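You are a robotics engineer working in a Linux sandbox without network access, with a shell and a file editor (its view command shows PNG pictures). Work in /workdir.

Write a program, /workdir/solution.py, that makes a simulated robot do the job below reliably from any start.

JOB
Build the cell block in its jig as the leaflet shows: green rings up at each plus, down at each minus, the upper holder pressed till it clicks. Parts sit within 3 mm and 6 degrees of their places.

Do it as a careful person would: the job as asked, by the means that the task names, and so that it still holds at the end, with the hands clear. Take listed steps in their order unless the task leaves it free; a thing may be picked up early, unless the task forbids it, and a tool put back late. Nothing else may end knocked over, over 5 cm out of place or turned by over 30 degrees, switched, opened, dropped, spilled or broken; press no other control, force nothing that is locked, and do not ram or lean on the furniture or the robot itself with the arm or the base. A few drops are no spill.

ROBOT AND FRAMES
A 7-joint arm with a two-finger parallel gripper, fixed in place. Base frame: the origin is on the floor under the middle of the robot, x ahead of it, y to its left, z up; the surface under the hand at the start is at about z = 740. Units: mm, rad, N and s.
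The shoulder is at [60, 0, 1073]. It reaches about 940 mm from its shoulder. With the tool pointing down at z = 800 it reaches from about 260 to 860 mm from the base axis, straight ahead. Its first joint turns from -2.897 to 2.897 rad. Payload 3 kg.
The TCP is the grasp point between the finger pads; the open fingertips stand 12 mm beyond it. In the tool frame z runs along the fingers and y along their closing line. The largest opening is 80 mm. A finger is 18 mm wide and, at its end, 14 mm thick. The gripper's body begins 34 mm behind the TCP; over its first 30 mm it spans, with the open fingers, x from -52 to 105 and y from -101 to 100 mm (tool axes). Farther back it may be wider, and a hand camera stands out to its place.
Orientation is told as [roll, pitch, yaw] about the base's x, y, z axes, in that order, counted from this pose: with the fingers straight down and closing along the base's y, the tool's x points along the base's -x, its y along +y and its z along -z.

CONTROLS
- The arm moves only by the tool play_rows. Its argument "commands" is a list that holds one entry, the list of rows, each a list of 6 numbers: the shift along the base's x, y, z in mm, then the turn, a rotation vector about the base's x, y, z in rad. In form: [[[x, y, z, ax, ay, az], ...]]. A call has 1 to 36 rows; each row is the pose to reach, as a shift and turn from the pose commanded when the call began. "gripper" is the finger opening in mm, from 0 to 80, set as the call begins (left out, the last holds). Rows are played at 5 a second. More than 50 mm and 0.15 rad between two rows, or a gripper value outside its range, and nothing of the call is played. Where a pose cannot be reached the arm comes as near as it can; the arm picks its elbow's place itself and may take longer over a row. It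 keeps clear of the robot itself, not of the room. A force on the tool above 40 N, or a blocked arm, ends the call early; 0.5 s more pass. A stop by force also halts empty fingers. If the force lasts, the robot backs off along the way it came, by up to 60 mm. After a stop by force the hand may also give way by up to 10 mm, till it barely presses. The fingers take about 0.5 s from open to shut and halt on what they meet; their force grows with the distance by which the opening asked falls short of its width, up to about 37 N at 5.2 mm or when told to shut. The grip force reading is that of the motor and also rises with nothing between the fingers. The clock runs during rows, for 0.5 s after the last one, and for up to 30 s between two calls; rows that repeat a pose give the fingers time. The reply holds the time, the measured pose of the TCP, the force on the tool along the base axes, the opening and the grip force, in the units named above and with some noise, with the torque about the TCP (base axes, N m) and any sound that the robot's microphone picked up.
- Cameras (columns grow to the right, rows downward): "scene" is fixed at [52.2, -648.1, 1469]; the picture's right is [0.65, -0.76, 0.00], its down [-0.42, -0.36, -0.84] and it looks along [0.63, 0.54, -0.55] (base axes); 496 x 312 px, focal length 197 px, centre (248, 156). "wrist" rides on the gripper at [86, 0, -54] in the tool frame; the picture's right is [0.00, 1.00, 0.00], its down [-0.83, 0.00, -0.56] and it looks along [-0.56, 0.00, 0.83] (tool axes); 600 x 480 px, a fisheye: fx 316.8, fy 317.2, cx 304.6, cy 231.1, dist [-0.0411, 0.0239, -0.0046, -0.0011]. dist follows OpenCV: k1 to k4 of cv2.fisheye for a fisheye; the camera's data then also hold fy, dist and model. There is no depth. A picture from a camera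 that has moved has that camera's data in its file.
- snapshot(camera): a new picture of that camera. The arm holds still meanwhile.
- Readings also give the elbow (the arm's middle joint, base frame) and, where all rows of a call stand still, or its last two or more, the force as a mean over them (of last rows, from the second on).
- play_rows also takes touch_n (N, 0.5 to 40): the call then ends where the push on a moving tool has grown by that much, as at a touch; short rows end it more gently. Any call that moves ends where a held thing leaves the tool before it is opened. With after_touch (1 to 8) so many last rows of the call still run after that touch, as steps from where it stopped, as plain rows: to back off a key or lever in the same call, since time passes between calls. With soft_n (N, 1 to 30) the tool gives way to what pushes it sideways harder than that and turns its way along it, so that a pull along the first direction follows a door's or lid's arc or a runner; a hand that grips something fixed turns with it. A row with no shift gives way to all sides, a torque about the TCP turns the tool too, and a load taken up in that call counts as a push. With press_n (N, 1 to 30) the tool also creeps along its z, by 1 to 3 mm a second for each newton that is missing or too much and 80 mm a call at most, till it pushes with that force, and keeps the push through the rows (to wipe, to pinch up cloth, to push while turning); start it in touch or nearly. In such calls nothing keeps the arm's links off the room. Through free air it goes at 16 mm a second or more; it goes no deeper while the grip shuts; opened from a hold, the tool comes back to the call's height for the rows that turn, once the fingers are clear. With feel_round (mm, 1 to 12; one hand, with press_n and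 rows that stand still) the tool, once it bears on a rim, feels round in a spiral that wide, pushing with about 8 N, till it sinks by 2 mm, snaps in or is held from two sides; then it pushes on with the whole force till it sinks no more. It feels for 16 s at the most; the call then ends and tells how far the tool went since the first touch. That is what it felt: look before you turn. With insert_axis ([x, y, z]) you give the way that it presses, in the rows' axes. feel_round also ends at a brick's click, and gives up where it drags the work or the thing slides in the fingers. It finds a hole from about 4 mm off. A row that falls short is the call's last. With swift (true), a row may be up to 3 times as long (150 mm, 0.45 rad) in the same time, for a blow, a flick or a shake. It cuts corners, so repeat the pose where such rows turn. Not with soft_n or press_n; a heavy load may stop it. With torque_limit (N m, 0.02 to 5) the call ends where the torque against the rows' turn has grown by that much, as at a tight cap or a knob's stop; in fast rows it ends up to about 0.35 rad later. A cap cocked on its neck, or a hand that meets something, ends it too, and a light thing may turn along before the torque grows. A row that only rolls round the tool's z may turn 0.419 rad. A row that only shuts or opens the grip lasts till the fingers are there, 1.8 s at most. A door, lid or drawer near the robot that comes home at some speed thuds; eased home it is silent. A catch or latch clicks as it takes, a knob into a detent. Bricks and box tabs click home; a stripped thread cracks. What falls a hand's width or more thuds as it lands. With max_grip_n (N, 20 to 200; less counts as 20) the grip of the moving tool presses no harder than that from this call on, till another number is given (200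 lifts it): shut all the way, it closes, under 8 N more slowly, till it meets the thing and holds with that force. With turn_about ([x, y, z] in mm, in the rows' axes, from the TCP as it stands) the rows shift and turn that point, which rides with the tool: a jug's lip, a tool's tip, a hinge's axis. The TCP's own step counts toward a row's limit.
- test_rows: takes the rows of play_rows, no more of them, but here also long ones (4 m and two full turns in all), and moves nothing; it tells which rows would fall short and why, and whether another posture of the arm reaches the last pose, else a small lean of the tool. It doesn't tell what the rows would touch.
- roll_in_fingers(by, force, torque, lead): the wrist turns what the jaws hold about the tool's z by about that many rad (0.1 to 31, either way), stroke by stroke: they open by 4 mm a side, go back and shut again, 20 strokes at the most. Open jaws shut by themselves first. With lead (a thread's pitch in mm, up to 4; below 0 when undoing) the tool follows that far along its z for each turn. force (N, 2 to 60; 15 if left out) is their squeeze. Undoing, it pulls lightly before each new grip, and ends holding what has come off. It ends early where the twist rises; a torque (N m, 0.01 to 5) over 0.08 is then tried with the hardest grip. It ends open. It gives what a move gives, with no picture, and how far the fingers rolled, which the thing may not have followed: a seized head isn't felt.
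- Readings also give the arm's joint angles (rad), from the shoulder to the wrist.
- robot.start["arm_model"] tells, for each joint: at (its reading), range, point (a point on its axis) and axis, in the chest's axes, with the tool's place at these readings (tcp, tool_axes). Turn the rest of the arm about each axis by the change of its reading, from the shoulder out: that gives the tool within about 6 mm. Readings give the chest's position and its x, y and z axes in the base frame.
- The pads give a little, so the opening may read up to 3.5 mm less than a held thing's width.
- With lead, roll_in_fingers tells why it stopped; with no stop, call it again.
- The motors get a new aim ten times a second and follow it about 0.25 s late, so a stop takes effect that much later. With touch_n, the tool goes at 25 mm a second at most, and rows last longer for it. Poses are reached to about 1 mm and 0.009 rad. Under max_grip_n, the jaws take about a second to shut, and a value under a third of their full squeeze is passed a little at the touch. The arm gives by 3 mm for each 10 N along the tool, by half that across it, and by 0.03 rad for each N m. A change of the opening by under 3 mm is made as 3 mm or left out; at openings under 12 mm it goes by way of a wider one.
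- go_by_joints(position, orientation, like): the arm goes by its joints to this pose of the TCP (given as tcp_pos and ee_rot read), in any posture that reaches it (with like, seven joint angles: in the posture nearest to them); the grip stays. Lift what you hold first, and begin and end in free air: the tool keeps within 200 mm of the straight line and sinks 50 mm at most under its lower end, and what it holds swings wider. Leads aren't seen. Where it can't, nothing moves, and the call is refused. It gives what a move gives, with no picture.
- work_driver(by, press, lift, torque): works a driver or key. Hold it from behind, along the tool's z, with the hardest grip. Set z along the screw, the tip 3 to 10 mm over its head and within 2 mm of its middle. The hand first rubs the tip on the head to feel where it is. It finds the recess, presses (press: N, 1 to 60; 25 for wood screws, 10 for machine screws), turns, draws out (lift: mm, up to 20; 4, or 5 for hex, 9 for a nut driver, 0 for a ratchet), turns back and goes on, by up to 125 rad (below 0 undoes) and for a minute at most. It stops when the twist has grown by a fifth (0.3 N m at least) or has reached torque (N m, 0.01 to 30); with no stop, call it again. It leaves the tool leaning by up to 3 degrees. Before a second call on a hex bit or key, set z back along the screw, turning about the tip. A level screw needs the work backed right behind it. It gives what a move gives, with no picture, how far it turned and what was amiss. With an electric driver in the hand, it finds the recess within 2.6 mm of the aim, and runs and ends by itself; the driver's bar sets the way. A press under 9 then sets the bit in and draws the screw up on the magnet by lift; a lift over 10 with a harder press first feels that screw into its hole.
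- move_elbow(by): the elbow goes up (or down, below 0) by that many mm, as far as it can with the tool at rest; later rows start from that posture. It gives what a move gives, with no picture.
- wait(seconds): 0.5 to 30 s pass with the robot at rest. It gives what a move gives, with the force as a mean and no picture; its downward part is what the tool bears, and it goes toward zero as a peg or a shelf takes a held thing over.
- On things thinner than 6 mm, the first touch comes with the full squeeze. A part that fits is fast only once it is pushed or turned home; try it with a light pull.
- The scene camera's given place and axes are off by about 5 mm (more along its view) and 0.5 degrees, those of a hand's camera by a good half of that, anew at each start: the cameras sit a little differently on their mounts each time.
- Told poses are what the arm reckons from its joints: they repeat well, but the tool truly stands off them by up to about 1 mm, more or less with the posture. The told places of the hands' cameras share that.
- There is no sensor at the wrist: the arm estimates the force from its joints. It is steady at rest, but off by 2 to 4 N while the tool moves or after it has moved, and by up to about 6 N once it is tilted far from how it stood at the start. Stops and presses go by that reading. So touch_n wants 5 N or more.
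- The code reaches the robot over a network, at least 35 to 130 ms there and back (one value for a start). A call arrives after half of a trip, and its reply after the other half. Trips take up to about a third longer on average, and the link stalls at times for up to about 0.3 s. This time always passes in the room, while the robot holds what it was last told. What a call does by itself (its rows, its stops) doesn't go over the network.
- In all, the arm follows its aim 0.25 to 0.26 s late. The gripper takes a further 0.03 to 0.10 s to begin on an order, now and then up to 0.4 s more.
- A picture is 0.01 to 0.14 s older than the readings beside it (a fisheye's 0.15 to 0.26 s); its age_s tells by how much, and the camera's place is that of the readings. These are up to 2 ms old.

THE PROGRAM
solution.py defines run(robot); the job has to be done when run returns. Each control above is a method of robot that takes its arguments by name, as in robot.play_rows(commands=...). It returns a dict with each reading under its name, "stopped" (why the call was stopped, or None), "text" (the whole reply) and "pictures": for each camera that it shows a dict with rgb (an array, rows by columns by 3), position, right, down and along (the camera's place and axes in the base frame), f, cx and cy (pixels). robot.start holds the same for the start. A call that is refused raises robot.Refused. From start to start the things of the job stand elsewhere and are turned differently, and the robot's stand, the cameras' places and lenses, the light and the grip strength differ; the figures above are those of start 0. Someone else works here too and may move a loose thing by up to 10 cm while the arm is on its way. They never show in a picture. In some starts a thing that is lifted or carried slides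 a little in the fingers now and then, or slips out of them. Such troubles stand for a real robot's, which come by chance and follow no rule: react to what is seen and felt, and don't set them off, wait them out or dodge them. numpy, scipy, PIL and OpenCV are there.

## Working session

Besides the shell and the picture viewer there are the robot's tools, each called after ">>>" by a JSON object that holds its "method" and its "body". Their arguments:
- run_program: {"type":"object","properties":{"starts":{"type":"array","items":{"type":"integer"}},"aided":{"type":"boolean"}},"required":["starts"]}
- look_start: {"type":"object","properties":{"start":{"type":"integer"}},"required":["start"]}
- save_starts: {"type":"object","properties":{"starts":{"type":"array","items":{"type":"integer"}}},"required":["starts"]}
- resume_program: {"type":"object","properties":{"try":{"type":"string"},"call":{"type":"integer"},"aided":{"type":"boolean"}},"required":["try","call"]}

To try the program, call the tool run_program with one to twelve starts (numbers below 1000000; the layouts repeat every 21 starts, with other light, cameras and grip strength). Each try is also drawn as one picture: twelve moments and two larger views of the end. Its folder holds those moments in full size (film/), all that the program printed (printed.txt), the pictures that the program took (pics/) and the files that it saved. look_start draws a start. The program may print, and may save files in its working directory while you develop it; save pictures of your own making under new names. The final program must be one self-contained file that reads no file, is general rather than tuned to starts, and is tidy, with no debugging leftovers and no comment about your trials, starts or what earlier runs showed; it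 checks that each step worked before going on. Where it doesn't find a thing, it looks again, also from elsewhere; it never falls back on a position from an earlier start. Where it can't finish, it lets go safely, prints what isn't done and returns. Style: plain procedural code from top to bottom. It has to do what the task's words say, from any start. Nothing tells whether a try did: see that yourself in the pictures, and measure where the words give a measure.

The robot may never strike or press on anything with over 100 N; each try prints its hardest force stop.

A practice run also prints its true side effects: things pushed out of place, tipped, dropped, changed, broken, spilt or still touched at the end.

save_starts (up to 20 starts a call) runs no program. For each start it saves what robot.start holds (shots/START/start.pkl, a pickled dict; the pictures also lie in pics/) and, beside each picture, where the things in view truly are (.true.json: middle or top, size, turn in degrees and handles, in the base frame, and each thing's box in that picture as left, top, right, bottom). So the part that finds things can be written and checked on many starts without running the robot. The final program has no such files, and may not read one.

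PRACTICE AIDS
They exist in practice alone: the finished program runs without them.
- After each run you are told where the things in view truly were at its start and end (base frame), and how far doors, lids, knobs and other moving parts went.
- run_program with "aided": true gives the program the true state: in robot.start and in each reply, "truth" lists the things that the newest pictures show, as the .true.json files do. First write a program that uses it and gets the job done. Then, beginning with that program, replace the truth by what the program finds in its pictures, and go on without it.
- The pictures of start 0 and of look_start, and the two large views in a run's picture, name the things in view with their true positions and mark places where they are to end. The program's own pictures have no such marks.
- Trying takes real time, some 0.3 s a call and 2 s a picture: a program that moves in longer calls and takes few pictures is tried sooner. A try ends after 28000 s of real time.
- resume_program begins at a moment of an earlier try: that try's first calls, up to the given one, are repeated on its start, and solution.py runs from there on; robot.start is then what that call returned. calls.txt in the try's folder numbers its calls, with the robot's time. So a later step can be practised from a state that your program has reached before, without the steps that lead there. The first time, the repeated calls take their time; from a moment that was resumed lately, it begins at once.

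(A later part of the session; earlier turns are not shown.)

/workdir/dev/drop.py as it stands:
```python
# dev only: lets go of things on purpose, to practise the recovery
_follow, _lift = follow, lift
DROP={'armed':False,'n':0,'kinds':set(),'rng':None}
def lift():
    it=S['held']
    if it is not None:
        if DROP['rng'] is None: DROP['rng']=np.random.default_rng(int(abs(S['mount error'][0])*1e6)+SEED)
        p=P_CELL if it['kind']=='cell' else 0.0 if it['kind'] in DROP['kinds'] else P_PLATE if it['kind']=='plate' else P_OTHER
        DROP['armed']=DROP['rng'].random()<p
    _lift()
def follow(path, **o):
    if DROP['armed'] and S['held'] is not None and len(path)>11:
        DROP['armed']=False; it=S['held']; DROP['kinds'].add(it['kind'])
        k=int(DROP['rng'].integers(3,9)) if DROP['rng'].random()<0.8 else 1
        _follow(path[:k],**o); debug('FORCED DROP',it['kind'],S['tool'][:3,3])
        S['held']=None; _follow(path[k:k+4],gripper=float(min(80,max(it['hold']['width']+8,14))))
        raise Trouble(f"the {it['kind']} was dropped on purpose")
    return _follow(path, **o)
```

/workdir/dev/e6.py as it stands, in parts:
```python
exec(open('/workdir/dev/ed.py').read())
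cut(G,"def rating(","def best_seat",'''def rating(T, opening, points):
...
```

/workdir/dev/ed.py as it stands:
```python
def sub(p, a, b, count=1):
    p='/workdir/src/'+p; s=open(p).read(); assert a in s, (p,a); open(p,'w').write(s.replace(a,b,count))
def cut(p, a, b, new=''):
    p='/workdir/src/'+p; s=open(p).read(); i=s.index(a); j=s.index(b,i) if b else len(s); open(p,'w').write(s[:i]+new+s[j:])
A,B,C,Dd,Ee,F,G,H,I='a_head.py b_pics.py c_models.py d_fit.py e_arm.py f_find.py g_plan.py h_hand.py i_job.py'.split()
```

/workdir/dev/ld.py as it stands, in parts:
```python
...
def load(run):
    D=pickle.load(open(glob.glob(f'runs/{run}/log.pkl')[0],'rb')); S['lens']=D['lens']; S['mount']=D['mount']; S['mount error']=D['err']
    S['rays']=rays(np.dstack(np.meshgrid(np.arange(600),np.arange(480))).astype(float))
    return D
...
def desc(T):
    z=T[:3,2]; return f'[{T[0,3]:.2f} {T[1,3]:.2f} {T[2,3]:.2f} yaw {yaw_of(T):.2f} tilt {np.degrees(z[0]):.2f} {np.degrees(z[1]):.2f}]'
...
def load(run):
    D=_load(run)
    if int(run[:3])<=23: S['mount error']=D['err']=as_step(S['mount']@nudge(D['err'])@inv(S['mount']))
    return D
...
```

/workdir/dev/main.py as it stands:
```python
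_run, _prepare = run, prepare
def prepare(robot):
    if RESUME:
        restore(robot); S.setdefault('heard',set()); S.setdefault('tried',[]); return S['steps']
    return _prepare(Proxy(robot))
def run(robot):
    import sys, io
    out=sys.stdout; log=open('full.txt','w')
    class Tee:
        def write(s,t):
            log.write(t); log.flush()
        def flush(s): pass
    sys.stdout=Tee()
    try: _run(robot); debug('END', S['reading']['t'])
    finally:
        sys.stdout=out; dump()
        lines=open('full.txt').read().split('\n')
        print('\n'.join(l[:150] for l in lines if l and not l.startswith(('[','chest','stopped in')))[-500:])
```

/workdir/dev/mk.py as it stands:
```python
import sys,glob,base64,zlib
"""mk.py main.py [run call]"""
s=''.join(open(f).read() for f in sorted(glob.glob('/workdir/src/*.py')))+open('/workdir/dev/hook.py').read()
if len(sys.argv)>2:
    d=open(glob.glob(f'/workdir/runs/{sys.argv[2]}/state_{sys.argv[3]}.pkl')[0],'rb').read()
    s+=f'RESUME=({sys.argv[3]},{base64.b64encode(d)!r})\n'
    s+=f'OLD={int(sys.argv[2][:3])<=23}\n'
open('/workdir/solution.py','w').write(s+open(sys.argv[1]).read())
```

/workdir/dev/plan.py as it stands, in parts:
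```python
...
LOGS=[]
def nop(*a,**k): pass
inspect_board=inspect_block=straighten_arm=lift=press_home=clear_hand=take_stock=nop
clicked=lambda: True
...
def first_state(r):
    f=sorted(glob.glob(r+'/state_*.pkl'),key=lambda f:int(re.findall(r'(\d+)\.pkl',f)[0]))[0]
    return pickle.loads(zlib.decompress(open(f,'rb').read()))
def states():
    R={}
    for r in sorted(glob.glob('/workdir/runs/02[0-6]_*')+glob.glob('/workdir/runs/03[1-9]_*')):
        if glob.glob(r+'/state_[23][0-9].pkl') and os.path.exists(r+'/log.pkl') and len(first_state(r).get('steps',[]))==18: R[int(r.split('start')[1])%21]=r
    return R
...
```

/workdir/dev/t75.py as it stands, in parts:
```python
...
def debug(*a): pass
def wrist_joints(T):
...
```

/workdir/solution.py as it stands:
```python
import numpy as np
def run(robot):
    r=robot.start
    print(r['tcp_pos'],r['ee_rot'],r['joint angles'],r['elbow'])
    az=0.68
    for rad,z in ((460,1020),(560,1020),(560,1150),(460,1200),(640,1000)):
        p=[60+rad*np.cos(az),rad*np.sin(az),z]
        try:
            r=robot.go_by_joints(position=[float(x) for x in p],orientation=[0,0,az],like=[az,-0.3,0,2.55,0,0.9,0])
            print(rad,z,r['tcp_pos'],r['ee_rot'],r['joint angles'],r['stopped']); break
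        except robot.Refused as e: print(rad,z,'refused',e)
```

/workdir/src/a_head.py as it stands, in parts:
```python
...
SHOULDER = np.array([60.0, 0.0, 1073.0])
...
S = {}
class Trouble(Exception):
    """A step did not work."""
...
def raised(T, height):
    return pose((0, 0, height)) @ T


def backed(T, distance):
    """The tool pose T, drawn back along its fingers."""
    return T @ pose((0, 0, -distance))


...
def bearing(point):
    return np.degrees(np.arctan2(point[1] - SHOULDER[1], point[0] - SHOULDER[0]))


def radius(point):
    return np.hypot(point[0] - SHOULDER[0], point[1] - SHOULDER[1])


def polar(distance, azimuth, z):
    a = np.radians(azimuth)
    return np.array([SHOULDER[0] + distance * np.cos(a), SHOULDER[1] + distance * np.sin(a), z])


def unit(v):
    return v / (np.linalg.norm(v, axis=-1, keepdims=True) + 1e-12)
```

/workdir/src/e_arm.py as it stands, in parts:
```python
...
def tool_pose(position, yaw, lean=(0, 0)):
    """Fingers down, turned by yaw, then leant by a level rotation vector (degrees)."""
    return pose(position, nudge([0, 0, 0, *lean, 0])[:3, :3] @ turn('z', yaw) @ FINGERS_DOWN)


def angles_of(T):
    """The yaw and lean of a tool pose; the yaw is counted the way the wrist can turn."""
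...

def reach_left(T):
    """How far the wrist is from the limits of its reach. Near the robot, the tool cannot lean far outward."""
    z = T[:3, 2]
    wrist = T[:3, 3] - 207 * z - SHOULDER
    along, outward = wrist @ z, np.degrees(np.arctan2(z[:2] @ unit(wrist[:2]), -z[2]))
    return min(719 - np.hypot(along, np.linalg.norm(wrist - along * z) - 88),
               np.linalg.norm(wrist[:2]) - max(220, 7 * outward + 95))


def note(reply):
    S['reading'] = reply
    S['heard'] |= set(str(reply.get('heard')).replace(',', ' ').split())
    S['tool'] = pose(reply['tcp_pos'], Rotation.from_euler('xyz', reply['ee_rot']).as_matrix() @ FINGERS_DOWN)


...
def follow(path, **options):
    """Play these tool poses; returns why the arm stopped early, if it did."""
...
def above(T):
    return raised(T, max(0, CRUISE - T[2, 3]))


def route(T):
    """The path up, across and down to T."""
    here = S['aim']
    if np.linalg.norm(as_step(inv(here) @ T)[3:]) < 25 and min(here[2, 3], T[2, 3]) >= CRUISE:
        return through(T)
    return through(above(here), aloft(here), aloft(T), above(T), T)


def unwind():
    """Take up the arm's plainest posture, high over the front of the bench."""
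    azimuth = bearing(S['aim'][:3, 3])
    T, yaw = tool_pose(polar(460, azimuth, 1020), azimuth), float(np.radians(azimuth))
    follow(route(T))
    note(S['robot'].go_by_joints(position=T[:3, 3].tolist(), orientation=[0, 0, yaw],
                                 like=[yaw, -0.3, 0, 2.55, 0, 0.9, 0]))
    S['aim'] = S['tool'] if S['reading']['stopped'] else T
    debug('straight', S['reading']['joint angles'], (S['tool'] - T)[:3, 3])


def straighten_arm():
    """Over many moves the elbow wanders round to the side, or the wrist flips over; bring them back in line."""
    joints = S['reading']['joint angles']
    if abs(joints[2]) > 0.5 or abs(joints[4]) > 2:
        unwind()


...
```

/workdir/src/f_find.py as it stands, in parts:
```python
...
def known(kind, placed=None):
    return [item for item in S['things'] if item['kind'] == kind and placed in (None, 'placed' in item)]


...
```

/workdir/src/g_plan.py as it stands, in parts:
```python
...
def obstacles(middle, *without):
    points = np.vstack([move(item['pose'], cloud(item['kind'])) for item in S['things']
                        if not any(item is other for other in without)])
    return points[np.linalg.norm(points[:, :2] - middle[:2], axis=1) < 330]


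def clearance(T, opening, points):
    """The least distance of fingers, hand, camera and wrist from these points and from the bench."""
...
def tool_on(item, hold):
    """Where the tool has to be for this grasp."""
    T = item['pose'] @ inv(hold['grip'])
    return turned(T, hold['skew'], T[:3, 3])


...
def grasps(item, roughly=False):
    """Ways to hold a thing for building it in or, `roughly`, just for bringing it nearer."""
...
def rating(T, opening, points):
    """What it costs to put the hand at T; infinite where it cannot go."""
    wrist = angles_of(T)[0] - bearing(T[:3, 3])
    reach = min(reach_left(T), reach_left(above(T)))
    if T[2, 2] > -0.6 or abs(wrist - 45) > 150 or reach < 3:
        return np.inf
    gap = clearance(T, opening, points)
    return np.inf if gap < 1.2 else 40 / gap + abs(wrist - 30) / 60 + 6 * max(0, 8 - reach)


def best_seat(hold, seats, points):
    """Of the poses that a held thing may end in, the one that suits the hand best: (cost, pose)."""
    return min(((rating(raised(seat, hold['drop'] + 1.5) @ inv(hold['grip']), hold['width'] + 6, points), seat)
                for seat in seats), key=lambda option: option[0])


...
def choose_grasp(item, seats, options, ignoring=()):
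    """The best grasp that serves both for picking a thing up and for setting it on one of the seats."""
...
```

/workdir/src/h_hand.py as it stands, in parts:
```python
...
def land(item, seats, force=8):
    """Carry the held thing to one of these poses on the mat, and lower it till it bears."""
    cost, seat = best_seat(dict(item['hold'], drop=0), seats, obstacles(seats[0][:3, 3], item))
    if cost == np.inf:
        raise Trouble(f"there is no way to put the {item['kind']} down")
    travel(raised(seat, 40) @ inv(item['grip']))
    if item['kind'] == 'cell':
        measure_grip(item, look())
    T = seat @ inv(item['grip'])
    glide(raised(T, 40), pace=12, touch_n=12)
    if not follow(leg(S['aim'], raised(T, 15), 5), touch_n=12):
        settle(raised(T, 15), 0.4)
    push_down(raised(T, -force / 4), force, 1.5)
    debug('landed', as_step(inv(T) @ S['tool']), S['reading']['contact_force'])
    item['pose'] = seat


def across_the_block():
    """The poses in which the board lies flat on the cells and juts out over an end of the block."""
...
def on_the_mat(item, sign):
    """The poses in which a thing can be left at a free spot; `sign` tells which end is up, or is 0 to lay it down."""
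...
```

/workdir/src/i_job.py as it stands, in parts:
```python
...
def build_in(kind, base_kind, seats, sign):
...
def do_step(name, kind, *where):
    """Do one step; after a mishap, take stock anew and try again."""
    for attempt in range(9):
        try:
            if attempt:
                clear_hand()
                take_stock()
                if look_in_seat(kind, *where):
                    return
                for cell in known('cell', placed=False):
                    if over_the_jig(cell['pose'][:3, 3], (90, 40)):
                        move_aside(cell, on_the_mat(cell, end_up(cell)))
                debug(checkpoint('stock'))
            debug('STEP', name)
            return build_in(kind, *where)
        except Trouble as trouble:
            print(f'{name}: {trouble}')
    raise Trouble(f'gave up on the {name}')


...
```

```bash
cd /workdir; python - <<'E'
exec(open('/workdir/dev/ed.py').read())
cut(Ee,"def reach_left","def note(",'''def reach_left(T):
    """How far the arm is from its limits, roughly in mm: stretched, folded, or with its wrist about to flip over."""
    z = T[:3, 2]
    flange = T[:3, 3] - 207 * z - SHOULDER
    wrist = flange - 88 * unit(flange - (flange @ z) * z)
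    length, out = np.linalg.norm(wrist), unit(wrist * (1, 1, 0))
    forearm = np.arcsin(wrist[2] / length) - np.arccos(min(1, (length ** 2 + 47600) / (786 * length))) - 0.21
    bend = np.sin(forearm) * (z @ out) - np.cos(forearm) * z[2] + abs(out[0] * z[1] - out[1] * z[0]) / 2
    return min(719 - length, np.linalg.norm(flange[:2]) - 220, max(300 * (bend - 0.25), 1000 * (-z[2] - 0.96)))


''')
cut(Ee,"def unwind","def straighten_arm",'''def unwind():
    """Take up the arm's plainest posture, high over the front of the bench."""
    azimuth = bearing(S['aim'][:3, 3])
    follow(route(tool_pose(polar(460, azimuth, 1020), azimuth)))
    for distance, height, aside in product((460, 540), (1020, 1120), (0, -5, 5)):
        T, yaw = tool_pose(polar(distance, azimuth + aside, height), azimuth + aside), float(np.radians(azimuth + aside))
        try:
            note(S['robot'].go_by_joints(position=T[:3, 3].tolist(), orientation=[0, 0, yaw],
                                         like=[yaw, -0.3, 0, 2.55, 0, 0.9, 0]))
        except S['robot'].Refused:
            continue
        S['aim'] = S['tool'] if S['reading']['stopped'] else T
        debug('straight', S['reading']['joint angles'], (S['tool'] - T)[:3, 3])
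        return


''')
sub(G,'''    wrist = angles_of(T)[0] - bearing(T[:3, 3])
    reach = min(reach_left(T), reach_left(above(T)))
    if T[2, 2] > -0.6 or abs(wrist - 45) > 150 or reach < 3:
''','''    angles = angles_of(T)
    wrist, sideways = angles[0] - bearing(T[:3, 3]), angles[1:] @ unit(T[:2, 3] - SHOULDER[:2])
    reach = min(reach_left(T), reach_left(above(T)))
    if T[2, 2] > -0.6 or abs(wrist - 45) + abs(sideways) > 150 or reach < 3:
''')
sub(H,'''    item['pose'] = seat


def across''','''    if np.linalg.norm((S['tool'] - T)[:3, 3]) > 14:
        raise Trouble(f"the {item['kind']} could not be put down")
    item['pose'] = seat


def across''')
sub(I,"        except Trouble as trouble:\n            print(f'{name}: {trouble}')","        except (Trouble, S['robot'].Refused) as trouble:\n            print(f'{name}: {trouble}')")
E
sed -i 's/^inspect_board=/def drag_into_the_open(item):\n    T,shift=(None,None) if item["kind"]=="cell" and end_up(item) else choose_drag(item)\n    if T is None: raise Trouble("out of reach "+item["kind"]+desc(item["pose"])+str(radius(item["pose"][:3,3])))\n    item["pose"]=pose(shift)@item["pose"]; LOGS.append("DRAG "+item["kind"]); print("drag",item["kind"]); raise Trouble("dropped")\ninspect_board=/; s/runs\/03\[1-9\]_\*/runs\/03[12]_*/' dev/plan.py
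(python dev/plan.py 0 0 1 0 > dev/o0.txt 2>&1 &) ; python dev/plan.py 0 0 1 1 > dev/o1.txt 2>&1; sleep 15; cat dev/o0.txt dev/o1.txt | cut -c1-170; python dev/t75.py | grep -v "^     "
```

```text
0 ok 15 s []
2 ok 16 s []
4 ok 16 s []
6 ok 14 s []
8 ok 17 s ['land plate']
10 ok 17 s []
12 ok 15 s []
14 ok 17 s []
drag plate
drag plate
16 ok 21 s ['DRAG plate', 'land plate', 'DRAG plate', 'land plate']
18 ok 18 s ['land upper holder', 'land plate']
1 ok 25 s ['land cell']
3 ok 16 s ['land upper holder', 'land plate']
5 ok 14 s []
7 ok 14 s []
9 ok 17 s []
11 ok 16 s []
13 ok 21 s ['land cell', 'land cell']
15 ok 18 s ['land upper holder']
17 ok 14 s []
19 ok 16 s []
[392.22   0.    54.66 -44.84] [ 0.11 54.72 44.81]
[614.4    0.    39.7  -41.52] [26.3  42.23 26.59]
504 [311.78 388.13 757.19] [168.97  -8.23 -42.21] -> [518.03 382.65 805.  ] [105.    45.4   12.16]
570 [523.87 418.8  757.52] [ 75.   -35.74   9.58] -> [518.38 382.96 805.  ] [108.29  50.32  16.63]Traceback (most recent call last):
  File "/workdir/dev/t75.py", line 25, in <module>
    seats=on_the_mat(it,-1); h=choose_grasp(it,seats,grasps(it,True)); T=tool_on(it,h); U=best_seat(h,seats,obstacles(seats[0][:3,3],it))[1]@inv(h['grip'])
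                                                                         ~~~~~~~^^^^^^
  File "/workdir/src/g_plan.py", line 56, in tool_on
    T = item['pose'] @ inv(hold['grip'])
                           ~~~~^^^^^^^^
TypeError: 'NoneType' object is not subscriptable
```

```bash
cd /workdir; grep -h "nearer" runs/0[23]*_start{16,37,58}/full.txt | cut -c1-140; cat > dev/t78.py <<'E'
__name__='x'
exec(open('dev/plan.py').read())
exec(open('dev/t75.py').read().split("def debug(*a): pass")[1].split("if __name__")[0])
R=states(); r=R[16]; load(r.split('/')[-1]); S.update(first_state(r)); S['tried']=[]
for it in known('plate'):
    print(desc(it['pose']),radius(it['pose'][:3,3]))
    if radius(it['pose'][:3,3])<860: continue
    for h in grasps(it,True):
        T=tool_on(it,h); q=wrist_joints(T)
        if q[0]<719 and abs(angles_of(T)[0]-bearing(T[:3,3])-45)<150: print('   ',angles_of(T).round(),q.round(),wrist_joints(above(T)).round(),round(reach_left(T)),round(reach_left(above(T))),round(reach_left(above(backed(T,45)))),round(rating(T,h['opening'],obstacles(T[:3,3],it)),1))
E
python dev/t78.py
```

```text
[444 p87] nearer plate [ 911.53 -196.36  740.52] [174.92  -3.28 -36.85] [0. 0. 0.] [444.76 406.89 740.  ]
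[484 p94] nearer plate [ 887.63 -293.06  740.47] [173.81  -4.64 -42.75] [0. 0. 0.] [444.76 406.89 740.  ]
[228 p60] nearer cell [ 564.13 -154.63  750.92] [-4.24  0.   -0.  ] [0. 0. 0.] [443.6  407.98 750.5 ]
[259 p71] nearer cell [ 560.76 -154.44  750.52] [-4.23  0.   -0.  ] [0. 0. 0.] [443.6  407.98 750.5 ]
[275 p74] nearer cell [443.6  407.98 750.5 ] [ 75.   -35.74   9.58] [0. 0. 0.] [443.6  407.98 775.  ]
[306 p85] nearer cell [442.97 413.69 751.52] [ 78.47 -36.25   7.4 ] [0. 0. 0.] [443.6  407.98 775.  ]
[520 p134] nearer cell [763.83 165.74 749.2 ] [123.09 -31.   -20.2 ] [  0.   0. -15.] [443.6  407.98 775.  ]
[556 p146] nearer cell [440.54 417.99 751.23] [226.22  26.71 -25.6 ] [ -0.   0. -30.] [443.6  407.98 775.  ]
[589 p157] nearer cell [441.23 417.92 750.6 ] [240.61  32.24 -18.16] [ -0.   0. -15.] [443.6  407.98 775.  ]
[627 p169] nearer cell [444.18 415.76 751.12] [240.16  32.09 -18.41] [ -0.   0. -15.] [443.6  407.98 775.  ]
[668 p181] nearer cell [444.58 418.98 751.44] [240.52  32.21 -18.21] [ -0.   0. -15.] [443.6  407.98 775.  ]
[257 p78] nearer cell [583.46 292.91 749.77] [146.36 -20.5  -30.8 ] [0. 0. 0.] [444.18 407.44 775.2 ]
[306 p92] nearer cell [397.38 406.36 750.88] [180.47   0.3  -37.  ] [0. 0. 0.] [444.18 407.44 775.2 ]
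[346 p99] nearer cell [711.33 -97.06 760.4 ] [-63.85 -19.75  -9.7 ] [0. 0. 0.] [444.18 407.44 775.2 ]
[396 p121] nearer cell [711.29 -96.7  760.62] [116.32 -19.72  -9.75] [0. 0. 0.] [444.18 407.44 775.2 ]
[650.92 -398.57 739.85 yaw 15.47 tilt 0.00 0.00] 712.7731848349815
[887.47 -292.16 740.48 yaw 83.88 tilt 0.00 0.00] 877.5380641083171
    [174.  -4. -37.] [ 714.   22.   21. -148.] [ 687.   20.   25. -151.] 6 33 37 inf
    [174.  -5. -43.] [ 714.   31.   15. -129.] [ 681.   31.   17. -140.] -4 17 -10 inf
    [ -6.  -5. -43.] [714.  31.  15.  51.] [681.  31.  17.  40.] -4 17 -10 inf
    [ -6.  -4. -37.] [714.  22.  21.  32.] [687.  20.  25.  29.] 6 33 37 inf
[911.53 -195.32 740.82 yaw 84.87 tilt 0.00 0.00] 873.646384838208
    [175.  -3. -30.] [ 717.    8.   30. -166.] [ 695.    7.   33. -167.] 2 24 46 inf
    [175.  -3. -37.] [ 709.   16.   17. -159.] [ 681.   13.   21. -162.] 10 38 19 inf
    [175.  -4. -43.] [ 711.   18.   11. -136.] [ 674.   21.   13. -153.] -28 -3 -31 inf
    [ -5.  -4. -43.] [711.  18.  11.  44.] [674.  21.  13.  27.] -28 -3 -31 inf
    [ -5.  -3. -37.] [709.  16.  17.  21.] [681.  13.  21.  18.] 10 38 19 inf
    [ -5.  -3. -30.] [717.   8.  30.  14.] [695.   7.  33.  13.] 2 24 46 inf
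```

```bash
cd /workdir; python - <<'E'
exec(open('/workdir/dev/ed.py').read())
sub(G,"abs(wrist - 45) + abs(sideways) > 150","abs(wrist - 45) > min(150, 165 - abs(sideways))")
sub(Ee,"max(300 * (bend - 0.25)","max(300 * (bend - 0.2)")
E
(python dev/plan.py 0.5 0.25 1 0 > dev/o0.txt 2>&1 &) ; python dev/plan.py 0.5 0.25 1 1 > dev/o1.txt 2>&1; sleep 45; cat dev/o0.txt dev/o1.txt | cut -c1-220
```

```text
0 ok 19 s 6
2 ok 58 s 23
4 ok 53 s 18
6 FAIL plus cell in the near row, column 5: out of reach cell[852.68 366.80 750.30 yaw -41.53 tilt 42.90 -37.98]873.4276259360973 16 s ['drop cell r695', 'drop cell r662', 'land cell', 'land cell', 'land cell', 'land cel
8 ok 37 s 8
10 FAIL board: out of reach board[715.27 657.89 743.50 yaw -18.56 tilt -18.24 -54.31]928.5454908353288 66 s ['land cell', 'land cell', 'land cell', 'land cell', 'land cell', 'drop board r899']
12 ok 61 s 13
14 ok 47 s 16
drag plate
16 ok 20 s 5
18 ok 53 s 17
1 ok 48 s 16
3 ok 47 s 24
drag cell
5 ok 39 s 11
drag cell
7 ok 53 s 18
9 ok 32 s 10
11 ok 37 s 10
13 ok 37 s 11
drag cell
15 ok 68 s 12
drag cell
drag cell
drag cell
17 FAIL minus cell in the near row, column 6: out of reach cell[805.58 557.32 750.30 yaw 159.61 tilt -53.71 19.96]930.8534987522028 110 s ['drop cell r931', 'drop cell r606', 'drop cell r462', 'land cell', 'land cell', '
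19 ok 29 s 13
```

```bash
cd /workdir; cat > dev/t78.py <<'E'
__name__='x'
exec(open('dev/plan.py').read())
exec(open('dev/t75.py').read().split("def debug(*a): pass")[1].split("if __name__")[0])
R=states(); r=R[16]; load(r.split('/')[-1]); S.update(first_state(r)); S['tried']=[]
S['things']=[t for t in S['things'] if t['kind'] not in ('cell','upper holder')]
for it in known('plate'):
    print(desc(it['pose']),radius(it['pose'][:3,3]))
    if radius(it['pose'][:3,3])<860: continue
    seats=on_the_mat(it,1); print(choose_grasp(it,seats,grasps(it,True)) is not None)
    for h in grasps(it,True):
        T=tool_on(it,h); q=wrist_joints(T)
        if q[0]<719: print('   ',angles_of(T).round(),q.round(),round(reach_left(T)),round(reach_left(above(T))),round(reach_left(above(backed(T,45)))),round(rating(T,h['opening'],obstacles(T[:3,3],it)),1),round(clearance(T,h['opening'],obstacles(T[:3,3],it)),1),round(best_seat(h,seats,obstacles(seats[0][:3,3],it))[0]))
E
python dev/t78.py 2>&1 | tail -22
```

```text
[650.92 -398.57 739.85 yaw 15.47 tilt 0.00 0.00] 712.7731848349815
[887.47 -292.16 740.48 yaw 83.88 tilt 0.00 0.00] 877.5380641083171
True
    [174.  -4. -37.] [ 714.   22.   21. -148.] 6 33 52 21.0 12.0 3
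    [174.  -5. -43.] [ 714.   31.   15. -129.] 10 32 5 6.1 12.0 3
Traceback (most recent call last):
  File "/workdir/dev/t78.py", line 12, in <module>
    if q[0]<719: print('   ',angles_of(T).round(),q.round(),round(reach_left(T)),round(reach_left(above(T))),round(reach_left(above(backed(T,45)))),round(rating(T,h['opening'],obstacles(T[:3,3],it)),1),round(clearance(T,h['opening'],obstacles(T[:3,3],it)),1),round(best_seat(h,seats,obstacles(seats[0][:3,3],it))[0]))
                                                                                                                                                                                                                                                                   ~~~~~^^^^^^^^^^^^^^^^^^^^^^^^^^^^^^^^^^^^^^^^^^^^^^^^^^^^
OverflowError: cannot convert float infinity to integer
```

```bash
cd /workdir; cat > dev/t78.py <<'E'
__name__='x'
exec(open('dev/plan.py').read())
exec(open('dev/t75.py').read().split("def debug(*a): pass")[1].split("if __name__")[0])
R=states(); r=R[16]; load(r.split('/')[-1]); S.update(first_state(r)); S['tried']=[]; PO=0; P={}; rng=np.random.default_rng(0)
def drag_into_the_open(it):
    print(desc(it['pose']),[(t['kind'],t['pose'][:2,3].round()) for t in S['things'] if 'placed' not in t])
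    seats=on_the_mat(it,1)
    for h in grasps(it,True):
        T=tool_on(it,h); q=wrist_joints(T); O=obstacles(T[:3,3],it)
        if q[0]<719: print('   ',angles_of(T).round(),q.round(),round(reach_left(T)),round(reach_left(above(T))),[round(reach_left(raised(backed(T,45),z))) for z in (0,15,30,45,60)],round(reach_left(above(backed(T,45)))),round(rating(T,h['opening'],O),1),round(clearance(T,h['opening'],O),1),round(best_seat(h,seats,obstacles(seats[0][:3,3],it))[0],1))
    sys.exit()
for st in S['steps']: build_in(*st[1:])
print(LOGS)
E
python dev/t78.py 2>&1 | tail -22
```

```text
[911.53 -195.32 740.82 yaw 84.87 tilt 0.00 0.00] [('leaflet', array([869., 161.])), ('caddy', array([ 685., -217.])), ('caddy', array([709., 382.])), ('plate', array([ 887., -292.])), ('plate', array([ 912., -195.])), ('stand', array([718., 526.]))]
    [175.  -3. -30.] [ 717.    8.   30. -166.] 2 24 [32, 35, 38, 40, 42] 46 inf 12.0 3.4
    [175.  -3. -37.] [ 709.   16.   17. -159.] 10 38 [-3, 0, 3, 7, 11] 34 6.0 12.0 3.4
    [175.  -4. -43.] [ 711.   18.   11. -136.] -13 12 [-52, -49, -46, -42, -38] -16 inf 12.0 3.4
    [ -5.  -4. -43.] [711.  18.  11.  44.] -13 12 [-52, -49, -46, -42, -38] -16 inf -109.3 inf
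    [ -5.  -3. -37.] [709.  16.  17.  21.] 10 38 [-3, 0, 3, 7, 11] 34 inf -68.5 inf
    [ -5.  -3. -30.] [717.   8.  30.  14.] 2 24 [32, 35, 38, 40, 42] 46 inf -18.9 inf
```

```bash
cd /workdir; python - <<'E'
exec(open('/workdir/dev/ed.py').read())
sub(Ee,"    return min(719 - length, np.linalg.norm(flange[:2]) - 220, max(300 * (bend - 0.2), 1000 * (-z[2] - 0.96)))",
"""    least_bend = np.interp(length, (610, 680), (0.25, 0.08))
    return min(719 - length, np.linalg.norm(flange[:2]) - 220, max(300 * (bend - least_bend), 1000 * (-z[2] - 0.96)))""")
E
python dev/t78.py 2>&1 | tail -5; (python dev/plan.py 0.4 0.3 2 0 > dev/o0.txt 2>&1 &) ; python dev/plan.py 0.4 0.3 2 1 > dev/o1.txt 2>&1; sleep 25; cat dev/o0.txt dev/o1.txt | cut -c1-200
```

```text
['land plate', 'land plate']
drag cell
0 ok 48 s 13
2 ok 36 s 10
4 ok 34 s 10
6 ok 20 s 6
8 ok 21 s 4
10 ok 41 s 14
12 FAIL minus cell in the near row, column 6: out of reach cell[818.28 449.43 750.30 yaw 168.33 tilt -56.11 11.59]881.4603189636213 51 s ['land cell', 'land cell', 'land cell', 'land cell', 'land cell
14 ok 27 s 11
drag plate
drag plate
16 ok 35 s 14
18 ok 32 s 12
1 FAIL plus cell in the near row, column 5: out of reach cell[964.96 -104.13 750.30 yaw -158.79 tilt -53.41 -20.73]910.9302412565281 9 s ['drop cell r911']
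3 ok 54 s 22
5 ok 70 s 24
7 ok 45 s 14
9 ok 34 s 13
11 ok 47 s 16
13 ok 48 s 12
15 ok 23 s 8
17 ok 20 s 3
19 FAIL minus cell in the near row, column 6: out of reach cell[823.91 477.38 750.30 yaw 84.58 tilt 5.41 57.04]900.8053423509881 53 s ['drop cell r745', 'drop cell r614', 'land cell', 'land cell', 'la
```

```bash
cd /workdir; (echo "P_CELL,P_PLATE,P_OTHER,SEED=0.2,0.4,0.6,2"; cat dev/drop.py dev/main.py) > dev/m_drop.py; python dev/mk.py dev/m_drop.py; python -c "
import ast;ast.parse(open('solution.py').read())"; rm -rf src_037; cp -r src src_037
```

```text
(no output)
```

>>> {"method": "run_program", "body": {"starts": [54,55,58,59,64,72,73,74]}}

```text
start 54: the program ran to its end; ended at 2028 s after 987 calls; force stops 0; side effects: none; picture: runs/037_start54/film.png
truly, at the start (base frame, mm): black lower holder middle [744.0, 199.0, 776.0], turned 136.0 degrees; green sensing board middle [671.0, 534.0, 781.0], turned -30.0 degrees; banded cell middle [873.0, -192.0, 775.0], turned 40.0 degrees; banded cell middle [681.0, -211.0, 781.0], turned -31.0 degrees; banded cell middle [724.0, -260.0, 781.0], turned 110.0 degrees; banded cell middle [678.0, -256.0, 781.0], turned 63.0 degrees; banded cell middle [762.0, -88.0, 775.0], turned 153.0 degrees; banded cell middle [500.0, 363.0, 775.0], turned -57.0 degrees; banded cell middle [685.0, -165.0, 781.0], turned -125.0 degrees; banded cell middle [729.0, 338.0, 781.0], turned -177.0 degrees; banded cell middle [736.0, 384.0, 781.0], turned 89.0 degrees; banded cell middle [559.0, 443.0, 775.0], turned 1.0 degrees; banded cell middle [690.0, 391.0, 781.0], turned 42.0 degrees; tabbed nickel plate middle [547.0, -186.0, 750.0], turned 179.0 degrees; tabbed nickel plate middle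 [809.0, -295.0, 750.0], turned -23.0 degrees; tabbed nickel plate middle [541.0, -350.0, 750.0], turned -96.0 degrees
truly, at the end (base frame, mm): black lower holder middle [595.0, 99.0, 786.0], turned 90.0 degrees; green sensing board middle [585.0, 124.0, 826.0], turned -163.0 degrees; banded cell middle [578.0, 62.0, 787.0], turned -178.0 degrees; banded cell middle [578.0, 161.0, 787.0], turned -48.0 degrees; banded cell middle [613.0, 38.0, 787.0], turned -176.0 degrees; banded cell middle [578.0, 87.0, 787.0], turned -85.0 degrees; banded cell middle [613.0, 62.0, 787.0], turned -30.0 degrees; banded cell middle [613.0, 87.0, 787.0], turned 72.0 degrees; banded cell middle [578.0, 38.0, 787.0], turned -110.0 degrees; tabbed nickel plate middle [547.0, -186.0, 750.0], turned 179.0 degrees; tabbed nickel plate middle [809.0, -295.0, 750.0], turned -23.0 degrees; tabbed nickel plate middle [541.0, -350.0, 750.0], turned -96.0 degrees; blue upper holder middle [778.0, 19.0, 748.0], turned -35.0 degrees; yellow cell caddy middle [713.0, 387.0, 752.0], turned -99.0 degrees; leaflet middle [993.0, 90.0, 873.0], turned -86.0 degrees; yellow cell caddy middle [697.0, -222.0, 752.0], turned -94.0 degrees
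near row, column 4: the cell was dropped on purpose
minus cell in the near row, column 6: the cell was dropped on purpose
board: the board slipped out of the fingers
board: the board slipped out of the fingers
board: no board was found
board: no board was found
board: no board was found
board: no board was found
board: no board was found
board: no board was found
board: no board was found
Stopped: gave up on the board. Not done: board; upper holder; nickel plate 1; nickel plate 2; nickel plate 3

start 55: the program ran to its end; ended at 2098 s after 1041 calls; force stops 0; side effects: none; picture: runs/037_start55/film.png
truly, at the start (base frame, mm): black lower holder middle [753.0, 192.0, 776.0], turned 137.0 degrees; green sensing board middle [582.0, 568.0, 781.0], turned -15.0 degrees; banded cell middle [833.0, -191.0, 775.0], turned 150.0 degrees; banded cell middle [669.0, -203.0, 781.0], turned -24.0 degrees; banded cell middle [717.0, -247.0, 781.0], turned 117.0 degrees; banded cell middle [671.0, -249.0, 781.0], turned 70.0 degrees; banded cell middle [763.0, -141.0, 775.0], turned -11.0 degrees; banded cell middle [637.0, 318.0, 775.0], turned 84.0 degrees; banded cell middle [667.0, -157.0, 781.0], turned -118.0 degrees; banded cell middle [738.0, 332.0, 781.0], turned -170.0 degrees; banded cell middle [811.0, 392.0, 775.0], turned 56.0 degrees; banded cell middle [655.0, 474.0, 750.0], turned 47.0 degrees; banded cell middle [694.0, 380.0, 781.0], turned 49.0 degrees; banded cell middle [742.0, 424.0, 781.0], turned 2.0 degrees; tabbed nickel plate middle [813.0, 22.0, 750.0], turned -73.0 degrees; tabbed nickel plate middle [575.0, -274.0, 750.0], turned 110.0 degrees
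truly, at the end (base frame, mm): black lower holder middle [596.0, 99.0, 786.0], turned 90.0 degrees; banded cell middle [614.0, 38.0, 787.0], turned -169.0 degrees; banded cell middle [578.0, 38.0, 787.0], turned -33.0 degrees; tabbed nickel plate middle [596.0, 50.0, 835.0], turned 90.0 degrees; tabbed nickel plate middle [596.0, 148.0, 835.0], turned -90.0 degrees; tabbed nickel plate middle [596.0, 99.0, 835.0], turned -90.0 degrees; blue upper holder middle [596.0, 99.0, 821.0], turned -90.0 degrees; yellow cell caddy middle [693.0, -204.0, 752.0], turned -88.0 degrees; leaflet middle [977.0, 38.0, 873.0], turned -85.0 degrees; yellow cell caddy middle [718.0, 378.0, 752.0], turned -92.0 degrees
ow, column 4: the cell slipped out of the fingers
minus cell in the near row, column 2: the cell slipped out of the fingers
minus cell in the near row, column 4: the cell slipped out of the fingers
board: the board was dropped on purpose
upper holder: the upper holder was dropped on purpose
nickel plate 2: the plate slipped out of the fingers
nickel plate 2: the plate could not be gripped and has been dragged into the open
nickel plate 2: the plate was dropped on purpose
The cell block is built.

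start 58: the program ran to its end; ended at 2224 s after 1079 calls; force stops 0; side effects: none; picture: runs/037_start58/film.png
truly, at the start (base frame, mm): black lower holder middle [729.0, 205.0, 776.0], turned 70.0 degrees; green sensing board middle [719.0, 525.0, 781.0], turned 3.0 degrees; banded cell middle [846.0, -150.0, 775.0], turned -70.0 degrees; banded cell middle [540.0, -213.0, 775.0], turned 101.0 degrees; banded cell middle [711.0, -264.0, 781.0], turned 116.0 degrees; banded cell middle [665.0, -266.0, 781.0], turned 69.0 degrees; banded cell middle [779.0, -136.0, 775.0], turned 82.0 degrees; banded cell middle [623.0, 267.0, 775.0], turned 136.0 degrees; banded cell middle [662.0, -174.0, 781.0], turned -119.0 degrees; banded cell middle [739.0, 339.0, 781.0], turned -160.0 degrees; banded cell middle [807.0, 439.0, 775.0], turned 57.0 degrees; banded cell middle [553.0, 378.0, 775.0], turned -70.0 degrees; banded cell middle [688.0, 379.0, 781.0], turned 59.0 degrees; banded cell middle [727.0, 430.0, 781.0], turned 12.0 degrees; tabbed nickel plate middle [651.0, -400.0, 750.0], turned -165.0 degrees; tabbed nickel plate middle [912.0, -197.0, 750.0], turned 85.0 degrees
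truly, at the end (base frame, mm): black lower holder middle [594.0, 99.0, 786.0], turned 90.0 degrees; green sensing board middle [595.0, 100.0, 785.0], turned 90.0 degrees; banded cell middle [612.0, 112.0, 787.0], turned -40.0 degrees; banded cell middle [577.0, 62.0, 787.0], turned 132.0 degrees; banded cell middle [612.0, 38.0, 787.0], turned -169.0 degrees; banded cell middle [612.0, 62.0, 787.0], turned 113.0 degrees; banded cell middle [577.0, 87.0, 787.0], turned 66.0 degrees; banded cell middle [612.0, 136.0, 787.0], turned -137.0 degrees; banded cell middle [612.0, 161.0, 787.0], turned -18.0 degrees; banded cell middle [577.0, 112.0, 787.0], turned -123.0 degrees; banded cell middle [612.0, 87.0, 787.0], turned 86.0 degrees; banded cell middle [577.0, 38.0, 787.0], turned -146.0 degrees; tabbed nickel plate middle [595.0, 149.0, 835.0], turned -90.0 degrees; tabbed nickel plate middle [912.0, -197.0, 750.0], turned 85.0 degrees; tabbed nickel plate middle [888.0, -294.0, 750.0], turned 84.0 degrees; blue upper holder middle [595.0, 99.0, 821.0], turned 90.0 degrees
rpose
nickel plate 2: the plate is not where it was
nickel plate 2: the plate is not where it was
nickel plate 2: the plate is not where it was
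nickel plate 2: the plate is not where it was
nickel plate 2: the plate is not where it was
nickel plate 2: the plate is not where it was
nickel plate 2: the plate is not where it was
nickel plate 2: the plate is not where it was
nickel plate 2: the plate is not where it was
Stopped: gave up on the nickel plate 2. Not done: nickel plate 2; nickel plate 3

start 59: the program ran to its end; ended at 2052 s after 998 calls; force stops 0; side effects: none; picture: runs/037_start59/film.png
truly, at the start (base frame, mm): black lower holder middle [737.0, 318.0, 776.0], turned 138.0 degrees; green sensing board middle [666.0, 610.0, 781.0], turned -17.0 degrees; banded cell middle [869.0, -61.0, 775.0], turned 69.0 degrees; banded cell middle [658.0, -69.0, 781.0], turned -5.0 degrees; banded cell middle [718.0, -95.0, 781.0], turned 136.0 degrees; banded cell middle [675.0, -112.0, 781.0], turned 89.0 degrees; banded cell middle [739.0, 66.0, 775.0], turned -172.0 degrees; banded cell middle [465.0, 353.0, 775.0], turned -129.0 degrees; banded cell middle [641.0, -26.0, 781.0], turned -99.0 degrees; banded cell middle [754.0, 434.0, 781.0], turned -166.0 degrees; banded cell middle [752.0, 479.0, 781.0], turned 100.0 degrees; banded cell middle [486.0, 405.0, 775.0], turned -20.0 degrees; banded cell middle [706.0, 478.0, 781.0], turned 53.0 degrees; banded cell middle [750.0, 525.0, 781.0], turned 6.0 degrees; tabbed nickel plate middle [678.0, -353.0, 750.0], turned -19.0 degrees; tabbed nickel plate middle [828.0, 71.0, 750.0], turned -120.0 degrees
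truly, at the end (base frame, mm): black lower holder middle [595.0, 199.0, 786.0], turned 90.0 degrees; green sensing board middle [730.0, 629.0, 751.0], turned -36.0 degrees; banded cell middle [612.0, 261.0, 787.0], turned 172.0 degrees; banded cell middle [612.0, 162.0, 787.0], turned -34.0 degrees; banded cell middle [576.0, 138.0, 787.0], turned -100.0 degrees; banded cell middle [577.0, 237.0, 787.0], turned 123.0 degrees; banded cell middle [612.0, 211.0, 787.0], turned -157.0 degrees; banded cell middle [577.0, 212.0, 787.0], turned -174.0 degrees; banded cell middle [577.0, 187.0, 787.0], turned -83.0 degrees; banded cell middle [612.0, 187.0, 787.0], turned -123.0 degrees; banded cell middle [577.0, 163.0, 787.0], turned -27.0 degrees; banded cell middle [577.0, 261.0, 787.0], turned -67.0 degrees; banded cell middle [612.0, 138.0, 787.0], turned 81.0 degrees; banded cell middle [612.0, 236.0, 787.0], turned -99.0 degrees; tabbed nickel plate middle [678.0, -353.0, 750.0], turned -19.0 degrees; tabbed nickel plate middle [828.0, 71.0, 750.0], turned -120.0 degrees
6: the cell slipped out of the fingers
minus cell in the near row, column 6: the cell was dropped on purpose
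board: the board was dropped on purpose
board: the board is out of reach
board: the board is out of reach
board: no board was found
board: the board is out of reach
board: no board was found
board: the board is out of reach
board: the board is out of reach
board: no board was found
Stopped: gave up on the board. Not done: board; upper holder; nickel plate 1; nickel plate 2; nickel plate 3

start 64: the program ran to its end; ended at 1532 s after 737 calls; force stops 0; side effects: wj cell on the floor; picture: runs/037_start64/film.png
truly, at the start (base frame, mm): black lower holder middle [731.0, 200.0, 776.0], turned -85.0 degrees; green sensing board middle [556.0, 574.0, 781.0], turned 15.0 degrees; banded cell middle [931.0, -108.0, 775.0], turned 36.0 degrees; banded cell middle [722.0, -215.0, 781.0], turned -13.0 degrees; banded cell middle [778.0, -249.0, 781.0], turned 128.0 degrees; banded cell middle [733.0, -260.0, 781.0], turned 81.0 degrees; banded cell middle [802.0, -103.0, 775.0], turned 37.0 degrees; banded cell middle [582.0, 285.0, 775.0], turned 17.0 degrees; banded cell middle [712.0, -170.0, 781.0], turned -107.0 degrees; banded cell middle [725.0, 333.0, 781.0], turned -166.0 degrees; banded cell middle [698.0, 485.0, 775.0], turned 104.0 degrees; banded cell middle [502.0, 427.0, 775.0], turned -50.0 degrees; banded cell middle [677.0, 377.0, 781.0], turned 53.0 degrees; banded cell middle [721.0, 425.0, 781.0], turned 6.0 degrees; tabbed nickel plate middle [472.0, -247.0, 750.0], turned 132.0 degrees; tabbed nickel plate middle [540.0, -350.0, 750.0], turned 101.0 degrees
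truly, at the end (base frame, mm): black lower holder middle [594.0, 100.0, 786.0], turned -90.0 degrees; green sensing board middle [556.0, 574.0, 781.0], turned 15.0 degrees; banded cell middle [576.0, 64.0, 787.0], turned -26.0 degrees; banded cell middle [612.0, 63.0, 787.0], turned -29.0 degrees; banded cell middle [612.0, 137.0, 787.0], turned -157.0 degrees; banded cell middle [577.0, 88.0, 787.0], turned 129.0 degrees; banded cell middle [612.0, 113.0, 787.0], turned 67.0 degrees; banded cell middle [576.0, 113.0, 787.0], turned 6.0 degrees; banded cell middle [577.0, 137.0, 787.0], turned -61.0 degrees; banded cell middle [612.0, 88.0, 787.0], turned -140.0 degrees; banded cell middle [612.0, 162.0, 787.0], turned -168.0 degrees; banded cell middle [576.0, 162.0, 787.0], turned -94.0 degrees; banded cell middle [612.0, 39.0, 787.0], turned 91.0 degrees; tabbed nickel plate middle [472.0, -247.0, 750.0], turned 132.0 degrees; tabbed nickel plate middle [540.0, -350.0, 750.0], turned 101.0 degrees; tabbed nickel plate middle [588.0, -209.0, 750.0], turned 147.0 degrees
ell was found
minus cell in the near row, column 6: no cell was found
minus cell in the near row, column 6: no cell was found
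minus cell in the near row, column 6: no cell was found
minus cell in the near row, column 6: no cell was found
minus cell in the near row, column 6: no cell was found
minus cell in the near row, column 6: no cell was found
Stopped: gave up on the minus cell in the near row, column 6. Not done: minus cell in the near row, column 6; board; upper holder; nickel plate 1; nic

start 72: the program ran to its end; ended at 1452 s after 721 calls; force stops 0; side effects: none; picture: runs/037_start72/film.png
truly, at the start (base frame, mm): black lower holder middle [732.0, 199.0, 776.0], turned -77.0 degrees; green sensing board middle [739.0, 525.0, 781.0], turned 21.0 degrees; banded cell middle [870.0, -182.0, 775.0], turned -3.0 degrees; banded cell middle [667.0, -211.0, 781.0], turned -33.0 degrees; banded cell middle [708.0, -262.0, 781.0], turned 108.0 degrees; banded cell middle [662.0, -257.0, 781.0], turned 61.0 degrees; banded cell middle [810.0, -81.0, 775.0], turned 173.0 degrees; banded cell middle [703.0, 340.0, 775.0], turned -9.0 degrees; banded cell middle [672.0, -165.0, 781.0], turned -127.0 degrees; banded cell middle [630.0, 345.0, 781.0], turned -176.0 degrees; banded cell middle [794.0, 336.0, 775.0], turned -98.0 degrees; banded cell middle [597.0, 443.0, 781.0], turned -51.0 degrees; banded cell middle [591.0, 397.0, 781.0], turned 43.0 degrees; banded cell middle [643.0, 437.0, 781.0], turned -4.0 degrees; tabbed nickel plate middle [526.0, -131.0, 750.0], turned -135.0 degrees; tabbed nickel plate middle [580.0, -260.0, 750.0], turned 15.0 degrees
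truly, at the end (base frame, mm): black lower holder middle [596.0, 100.0, 786.0], turned -90.0 degrees; green sensing board middle [401.0, 445.0, 773.0], turned 75.0 degrees; banded cell middle [614.0, 161.0, 787.0], turned 118.0 degrees; banded cell middle [578.0, 63.0, 787.0], turned -87.0 degrees; banded cell middle [613.0, 87.0, 787.0], turned -177.0 degrees; banded cell middle [578.0, 87.0, 787.0], turned 122.0 degrees; banded cell middle [613.0, 63.0, 787.0], turned -171.0 degrees; banded cell middle [578.0, 161.0, 787.0], turned -40.0 degrees; banded cell middle [578.0, 38.0, 787.0], turned 51.0 degrees; banded cell middle [613.0, 38.0, 787.0], turned -148.0 degrees; banded cell middle [613.0, 112.0, 787.0], turned -113.0 degrees; banded cell middle [578.0, 112.0, 787.0], turned -70.0 degrees; banded cell middle [578.0, 136.0, 787.0], turned 101.0 degrees; banded cell middle [613.0, 137.0, 787.0], turned 25.0 degrees; tabbed nickel plate middle [526.0, -131.0, 750.0], turned -135.0 degrees; tabbed nickel plate middle [580.0, -260.0, 750.0], turned 15.0 degrees
pose
plus cell in the near row, column 5: the cell was dropped on purpose
minus cell in the near row, column 6: the cell was dropped on purpose
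board: the board was dropped on purpose
board: no board was found
board: no board was found
board: no board was found
board: no board was found
board: no board was found
board: no board was found
board: no board was found
board: no board was found
Stopped: gave up on the board. Not done: board; upper holder; nickel plate 1; nickel plate 2; nickel plate 3

start 73: the program ran to its end; ended at 2670 s after 1183 calls; force stops 0; side effects: wj cell on the floor; picture: runs/037_start73/film.png
truly, at the start (base frame, mm): black lower holder middle [704.0, 246.0, 776.0], turned -2.0 degrees; green sensing board middle [699.0, 540.0, 781.0], turned -1.0 degrees; banded cell middle [655.0, -160.0, 781.0], turned 10.0 degrees; banded cell middle [609.0, -152.0, 781.0], turned -37.0 degrees; banded cell middle [647.0, -205.0, 781.0], turned 104.0 degrees; banded cell middle [602.0, -198.0, 781.0], turned 57.0 degrees; banded cell middle [768.0, -178.0, 775.0], turned -66.0 degrees; banded cell middle [572.0, 308.0, 775.0], turned -106.0 degrees; banded cell middle [617.0, -107.0, 781.0], turned -131.0 degrees; banded cell middle [720.0, 350.0, 781.0], turned -157.0 degrees; banded cell middle [711.0, 395.0, 781.0], turned 109.0 degrees; banded cell middle [591.0, 446.0, 775.0], turned 151.0 degrees; banded cell middle [666.0, 386.0, 781.0], turned 62.0 degrees; banded cell middle [702.0, 440.0, 781.0], turned 15.0 degrees; tabbed nickel plate middle [440.0, -353.0, 750.0], turned 164.0 degrees; tabbed nickel plate middle [772.0, -451.0, 750.0], turned -67.0 degrees
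truly, at the end (base frame, mm): black lower holder middle [595.0, 101.0, 786.0], turned -90.0 degrees; green sensing board middle [699.0, 540.0, 781.0], turned -1.0 degrees; banded cell middle [612.0, 113.0, 787.0], turned 26.0 degrees; banded cell middle [612.0, 64.0, 787.0], turned -36.0 degrees; banded cell middle [612.0, 88.0, 787.0], turned 179.0 degrees; banded cell middle [612.0, 39.0, 787.0], turned 132.0 degrees; banded cell middle [613.0, 162.0, 787.0], turned 39.0 degrees; banded cell middle [578.0, 162.0, 787.0], turned 150.0 degrees; banded cell middle [485.0, 364.0, 775.0], turned 79.0 degrees; banded cell middle [613.0, 138.0, 787.0], turned -124.0 degrees; banded cell middle [576.0, 64.0, 787.0], turned 169.0 degrees; banded cell middle [577.0, 113.0, 787.0], turned -40.0 degrees; banded cell middle [869.0, 225.0, 751.0], turned 117.0 degrees; tabbed nickel plate middle [440.0, -353.0, 750.0], turned 164.0 degrees; tabbed nickel plate middle [668.0, -356.0, 750.0], turned 72.0 degrees; blue upper holder middle [774.0, 78.0, 748.0], turned -86.0 degrees
here it was
minus cell in the near row, column 2: the cell is not where it was
minus cell in the near row, column 2: the cell is not where it was
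minus cell in the near row, column 2: the cell is not where it was
minus cell in the near row, column 2: the cell is not where it was
minus cell in the near row, column 2: the cell was dropped on purpose
Stopped: gave up on the minus cell in the near row, column 2. Not done: minus cell in the near row, column 2; minus cell in the near row, column 4; mi

start 74: the program ran to its end; ended at 1466 s after 726 calls; force stops 0; side effects: none; picture: runs/037_start74/film.png
truly, at the start (base frame, mm): black lower holder middle [718.0, 317.0, 776.0], turned -6.0 degrees; green sensing board middle [749.0, 577.0, 781.0], turned 1.0 degrees; banded cell middle [788.0, -154.0, 775.0], turned -114.0 degrees; banded cell middle [675.0, -139.0, 781.0], turned -19.0 degrees; banded cell middle [727.0, -178.0, 781.0], turned 122.0 degrees; banded cell middle [682.0, -185.0, 781.0], turned 75.0 degrees; banded cell middle [812.0, -93.0, 775.0], turned -117.0 degrees; banded cell middle [563.0, 317.0, 775.0], turned -112.0 degrees; banded cell middle [668.0, -94.0, 781.0], turned -113.0 degrees; banded cell middle [725.0, 402.0, 781.0], turned -166.0 degrees; banded cell middle [803.0, 449.0, 775.0], turned -149.0 degrees; banded cell middle [675.0, 492.0, 781.0], turned -41.0 degrees; banded cell middle [677.0, 446.0, 781.0], turned 53.0 degrees; banded cell middle [721.0, 494.0, 781.0], turned 6.0 degrees; tabbed nickel plate middle [531.0, -114.0, 750.0], turned 75.0 degrees; tabbed nickel plate middle [500.0, -270.0, 750.0], turned 69.0 degrees
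truly, at the end (base frame, mm): black lower holder middle [596.0, 149.0, 786.0], turned -90.0 degrees; green sensing board middle [745.0, 533.0, 758.0], turned 0.0 degrees; banded cell middle [578.0, 211.0, 787.0], turned -49.0 degrees; banded cell middle [578.0, 186.0, 787.0], turned -146.0 degrees; banded cell middle [578.0, 137.0, 787.0], turned 178.0 degrees; banded cell middle [578.0, 161.0, 787.0], turned -141.0 degrees; banded cell middle [578.0, 88.0, 787.0], turned -12.0 degrees; banded cell middle [613.0, 211.0, 787.0], turned 151.0 degrees; banded cell middle [578.0, 112.0, 787.0], turned -118.0 degrees; banded cell middle [613.0, 187.0, 787.0], turned 31.0 degrees; tabbed nickel plate middle [531.0, -114.0, 750.0], turned 75.0 degrees; tabbed nickel plate middle [500.0, -270.0, 750.0], turned 69.0 degrees; tabbed nickel plate middle [717.0, -339.0, 750.0], turned 176.0 degrees; blue upper holder middle [692.0, -9.0, 748.0], turned -174.0 degrees; yellow cell caddy middle [702.0, 445.0, 752.0], turned -87.0 degrees
ropped on purpose
minus cell in the near row, column 2: the cell was dropped on purpose
board: the board was dropped on purpose
board: the board is out of reach
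board: the board is out of reach
board: the board is out of reach
board: the board is out of reach
board: the board is out of reach
board: the board is out of reach
board: the board is out of reach
board: the board is out of reach
Stopped: gave up on the board. Not done: board; upper holder; nickel plate 1; nickel plate 2; nickel plate 3
```

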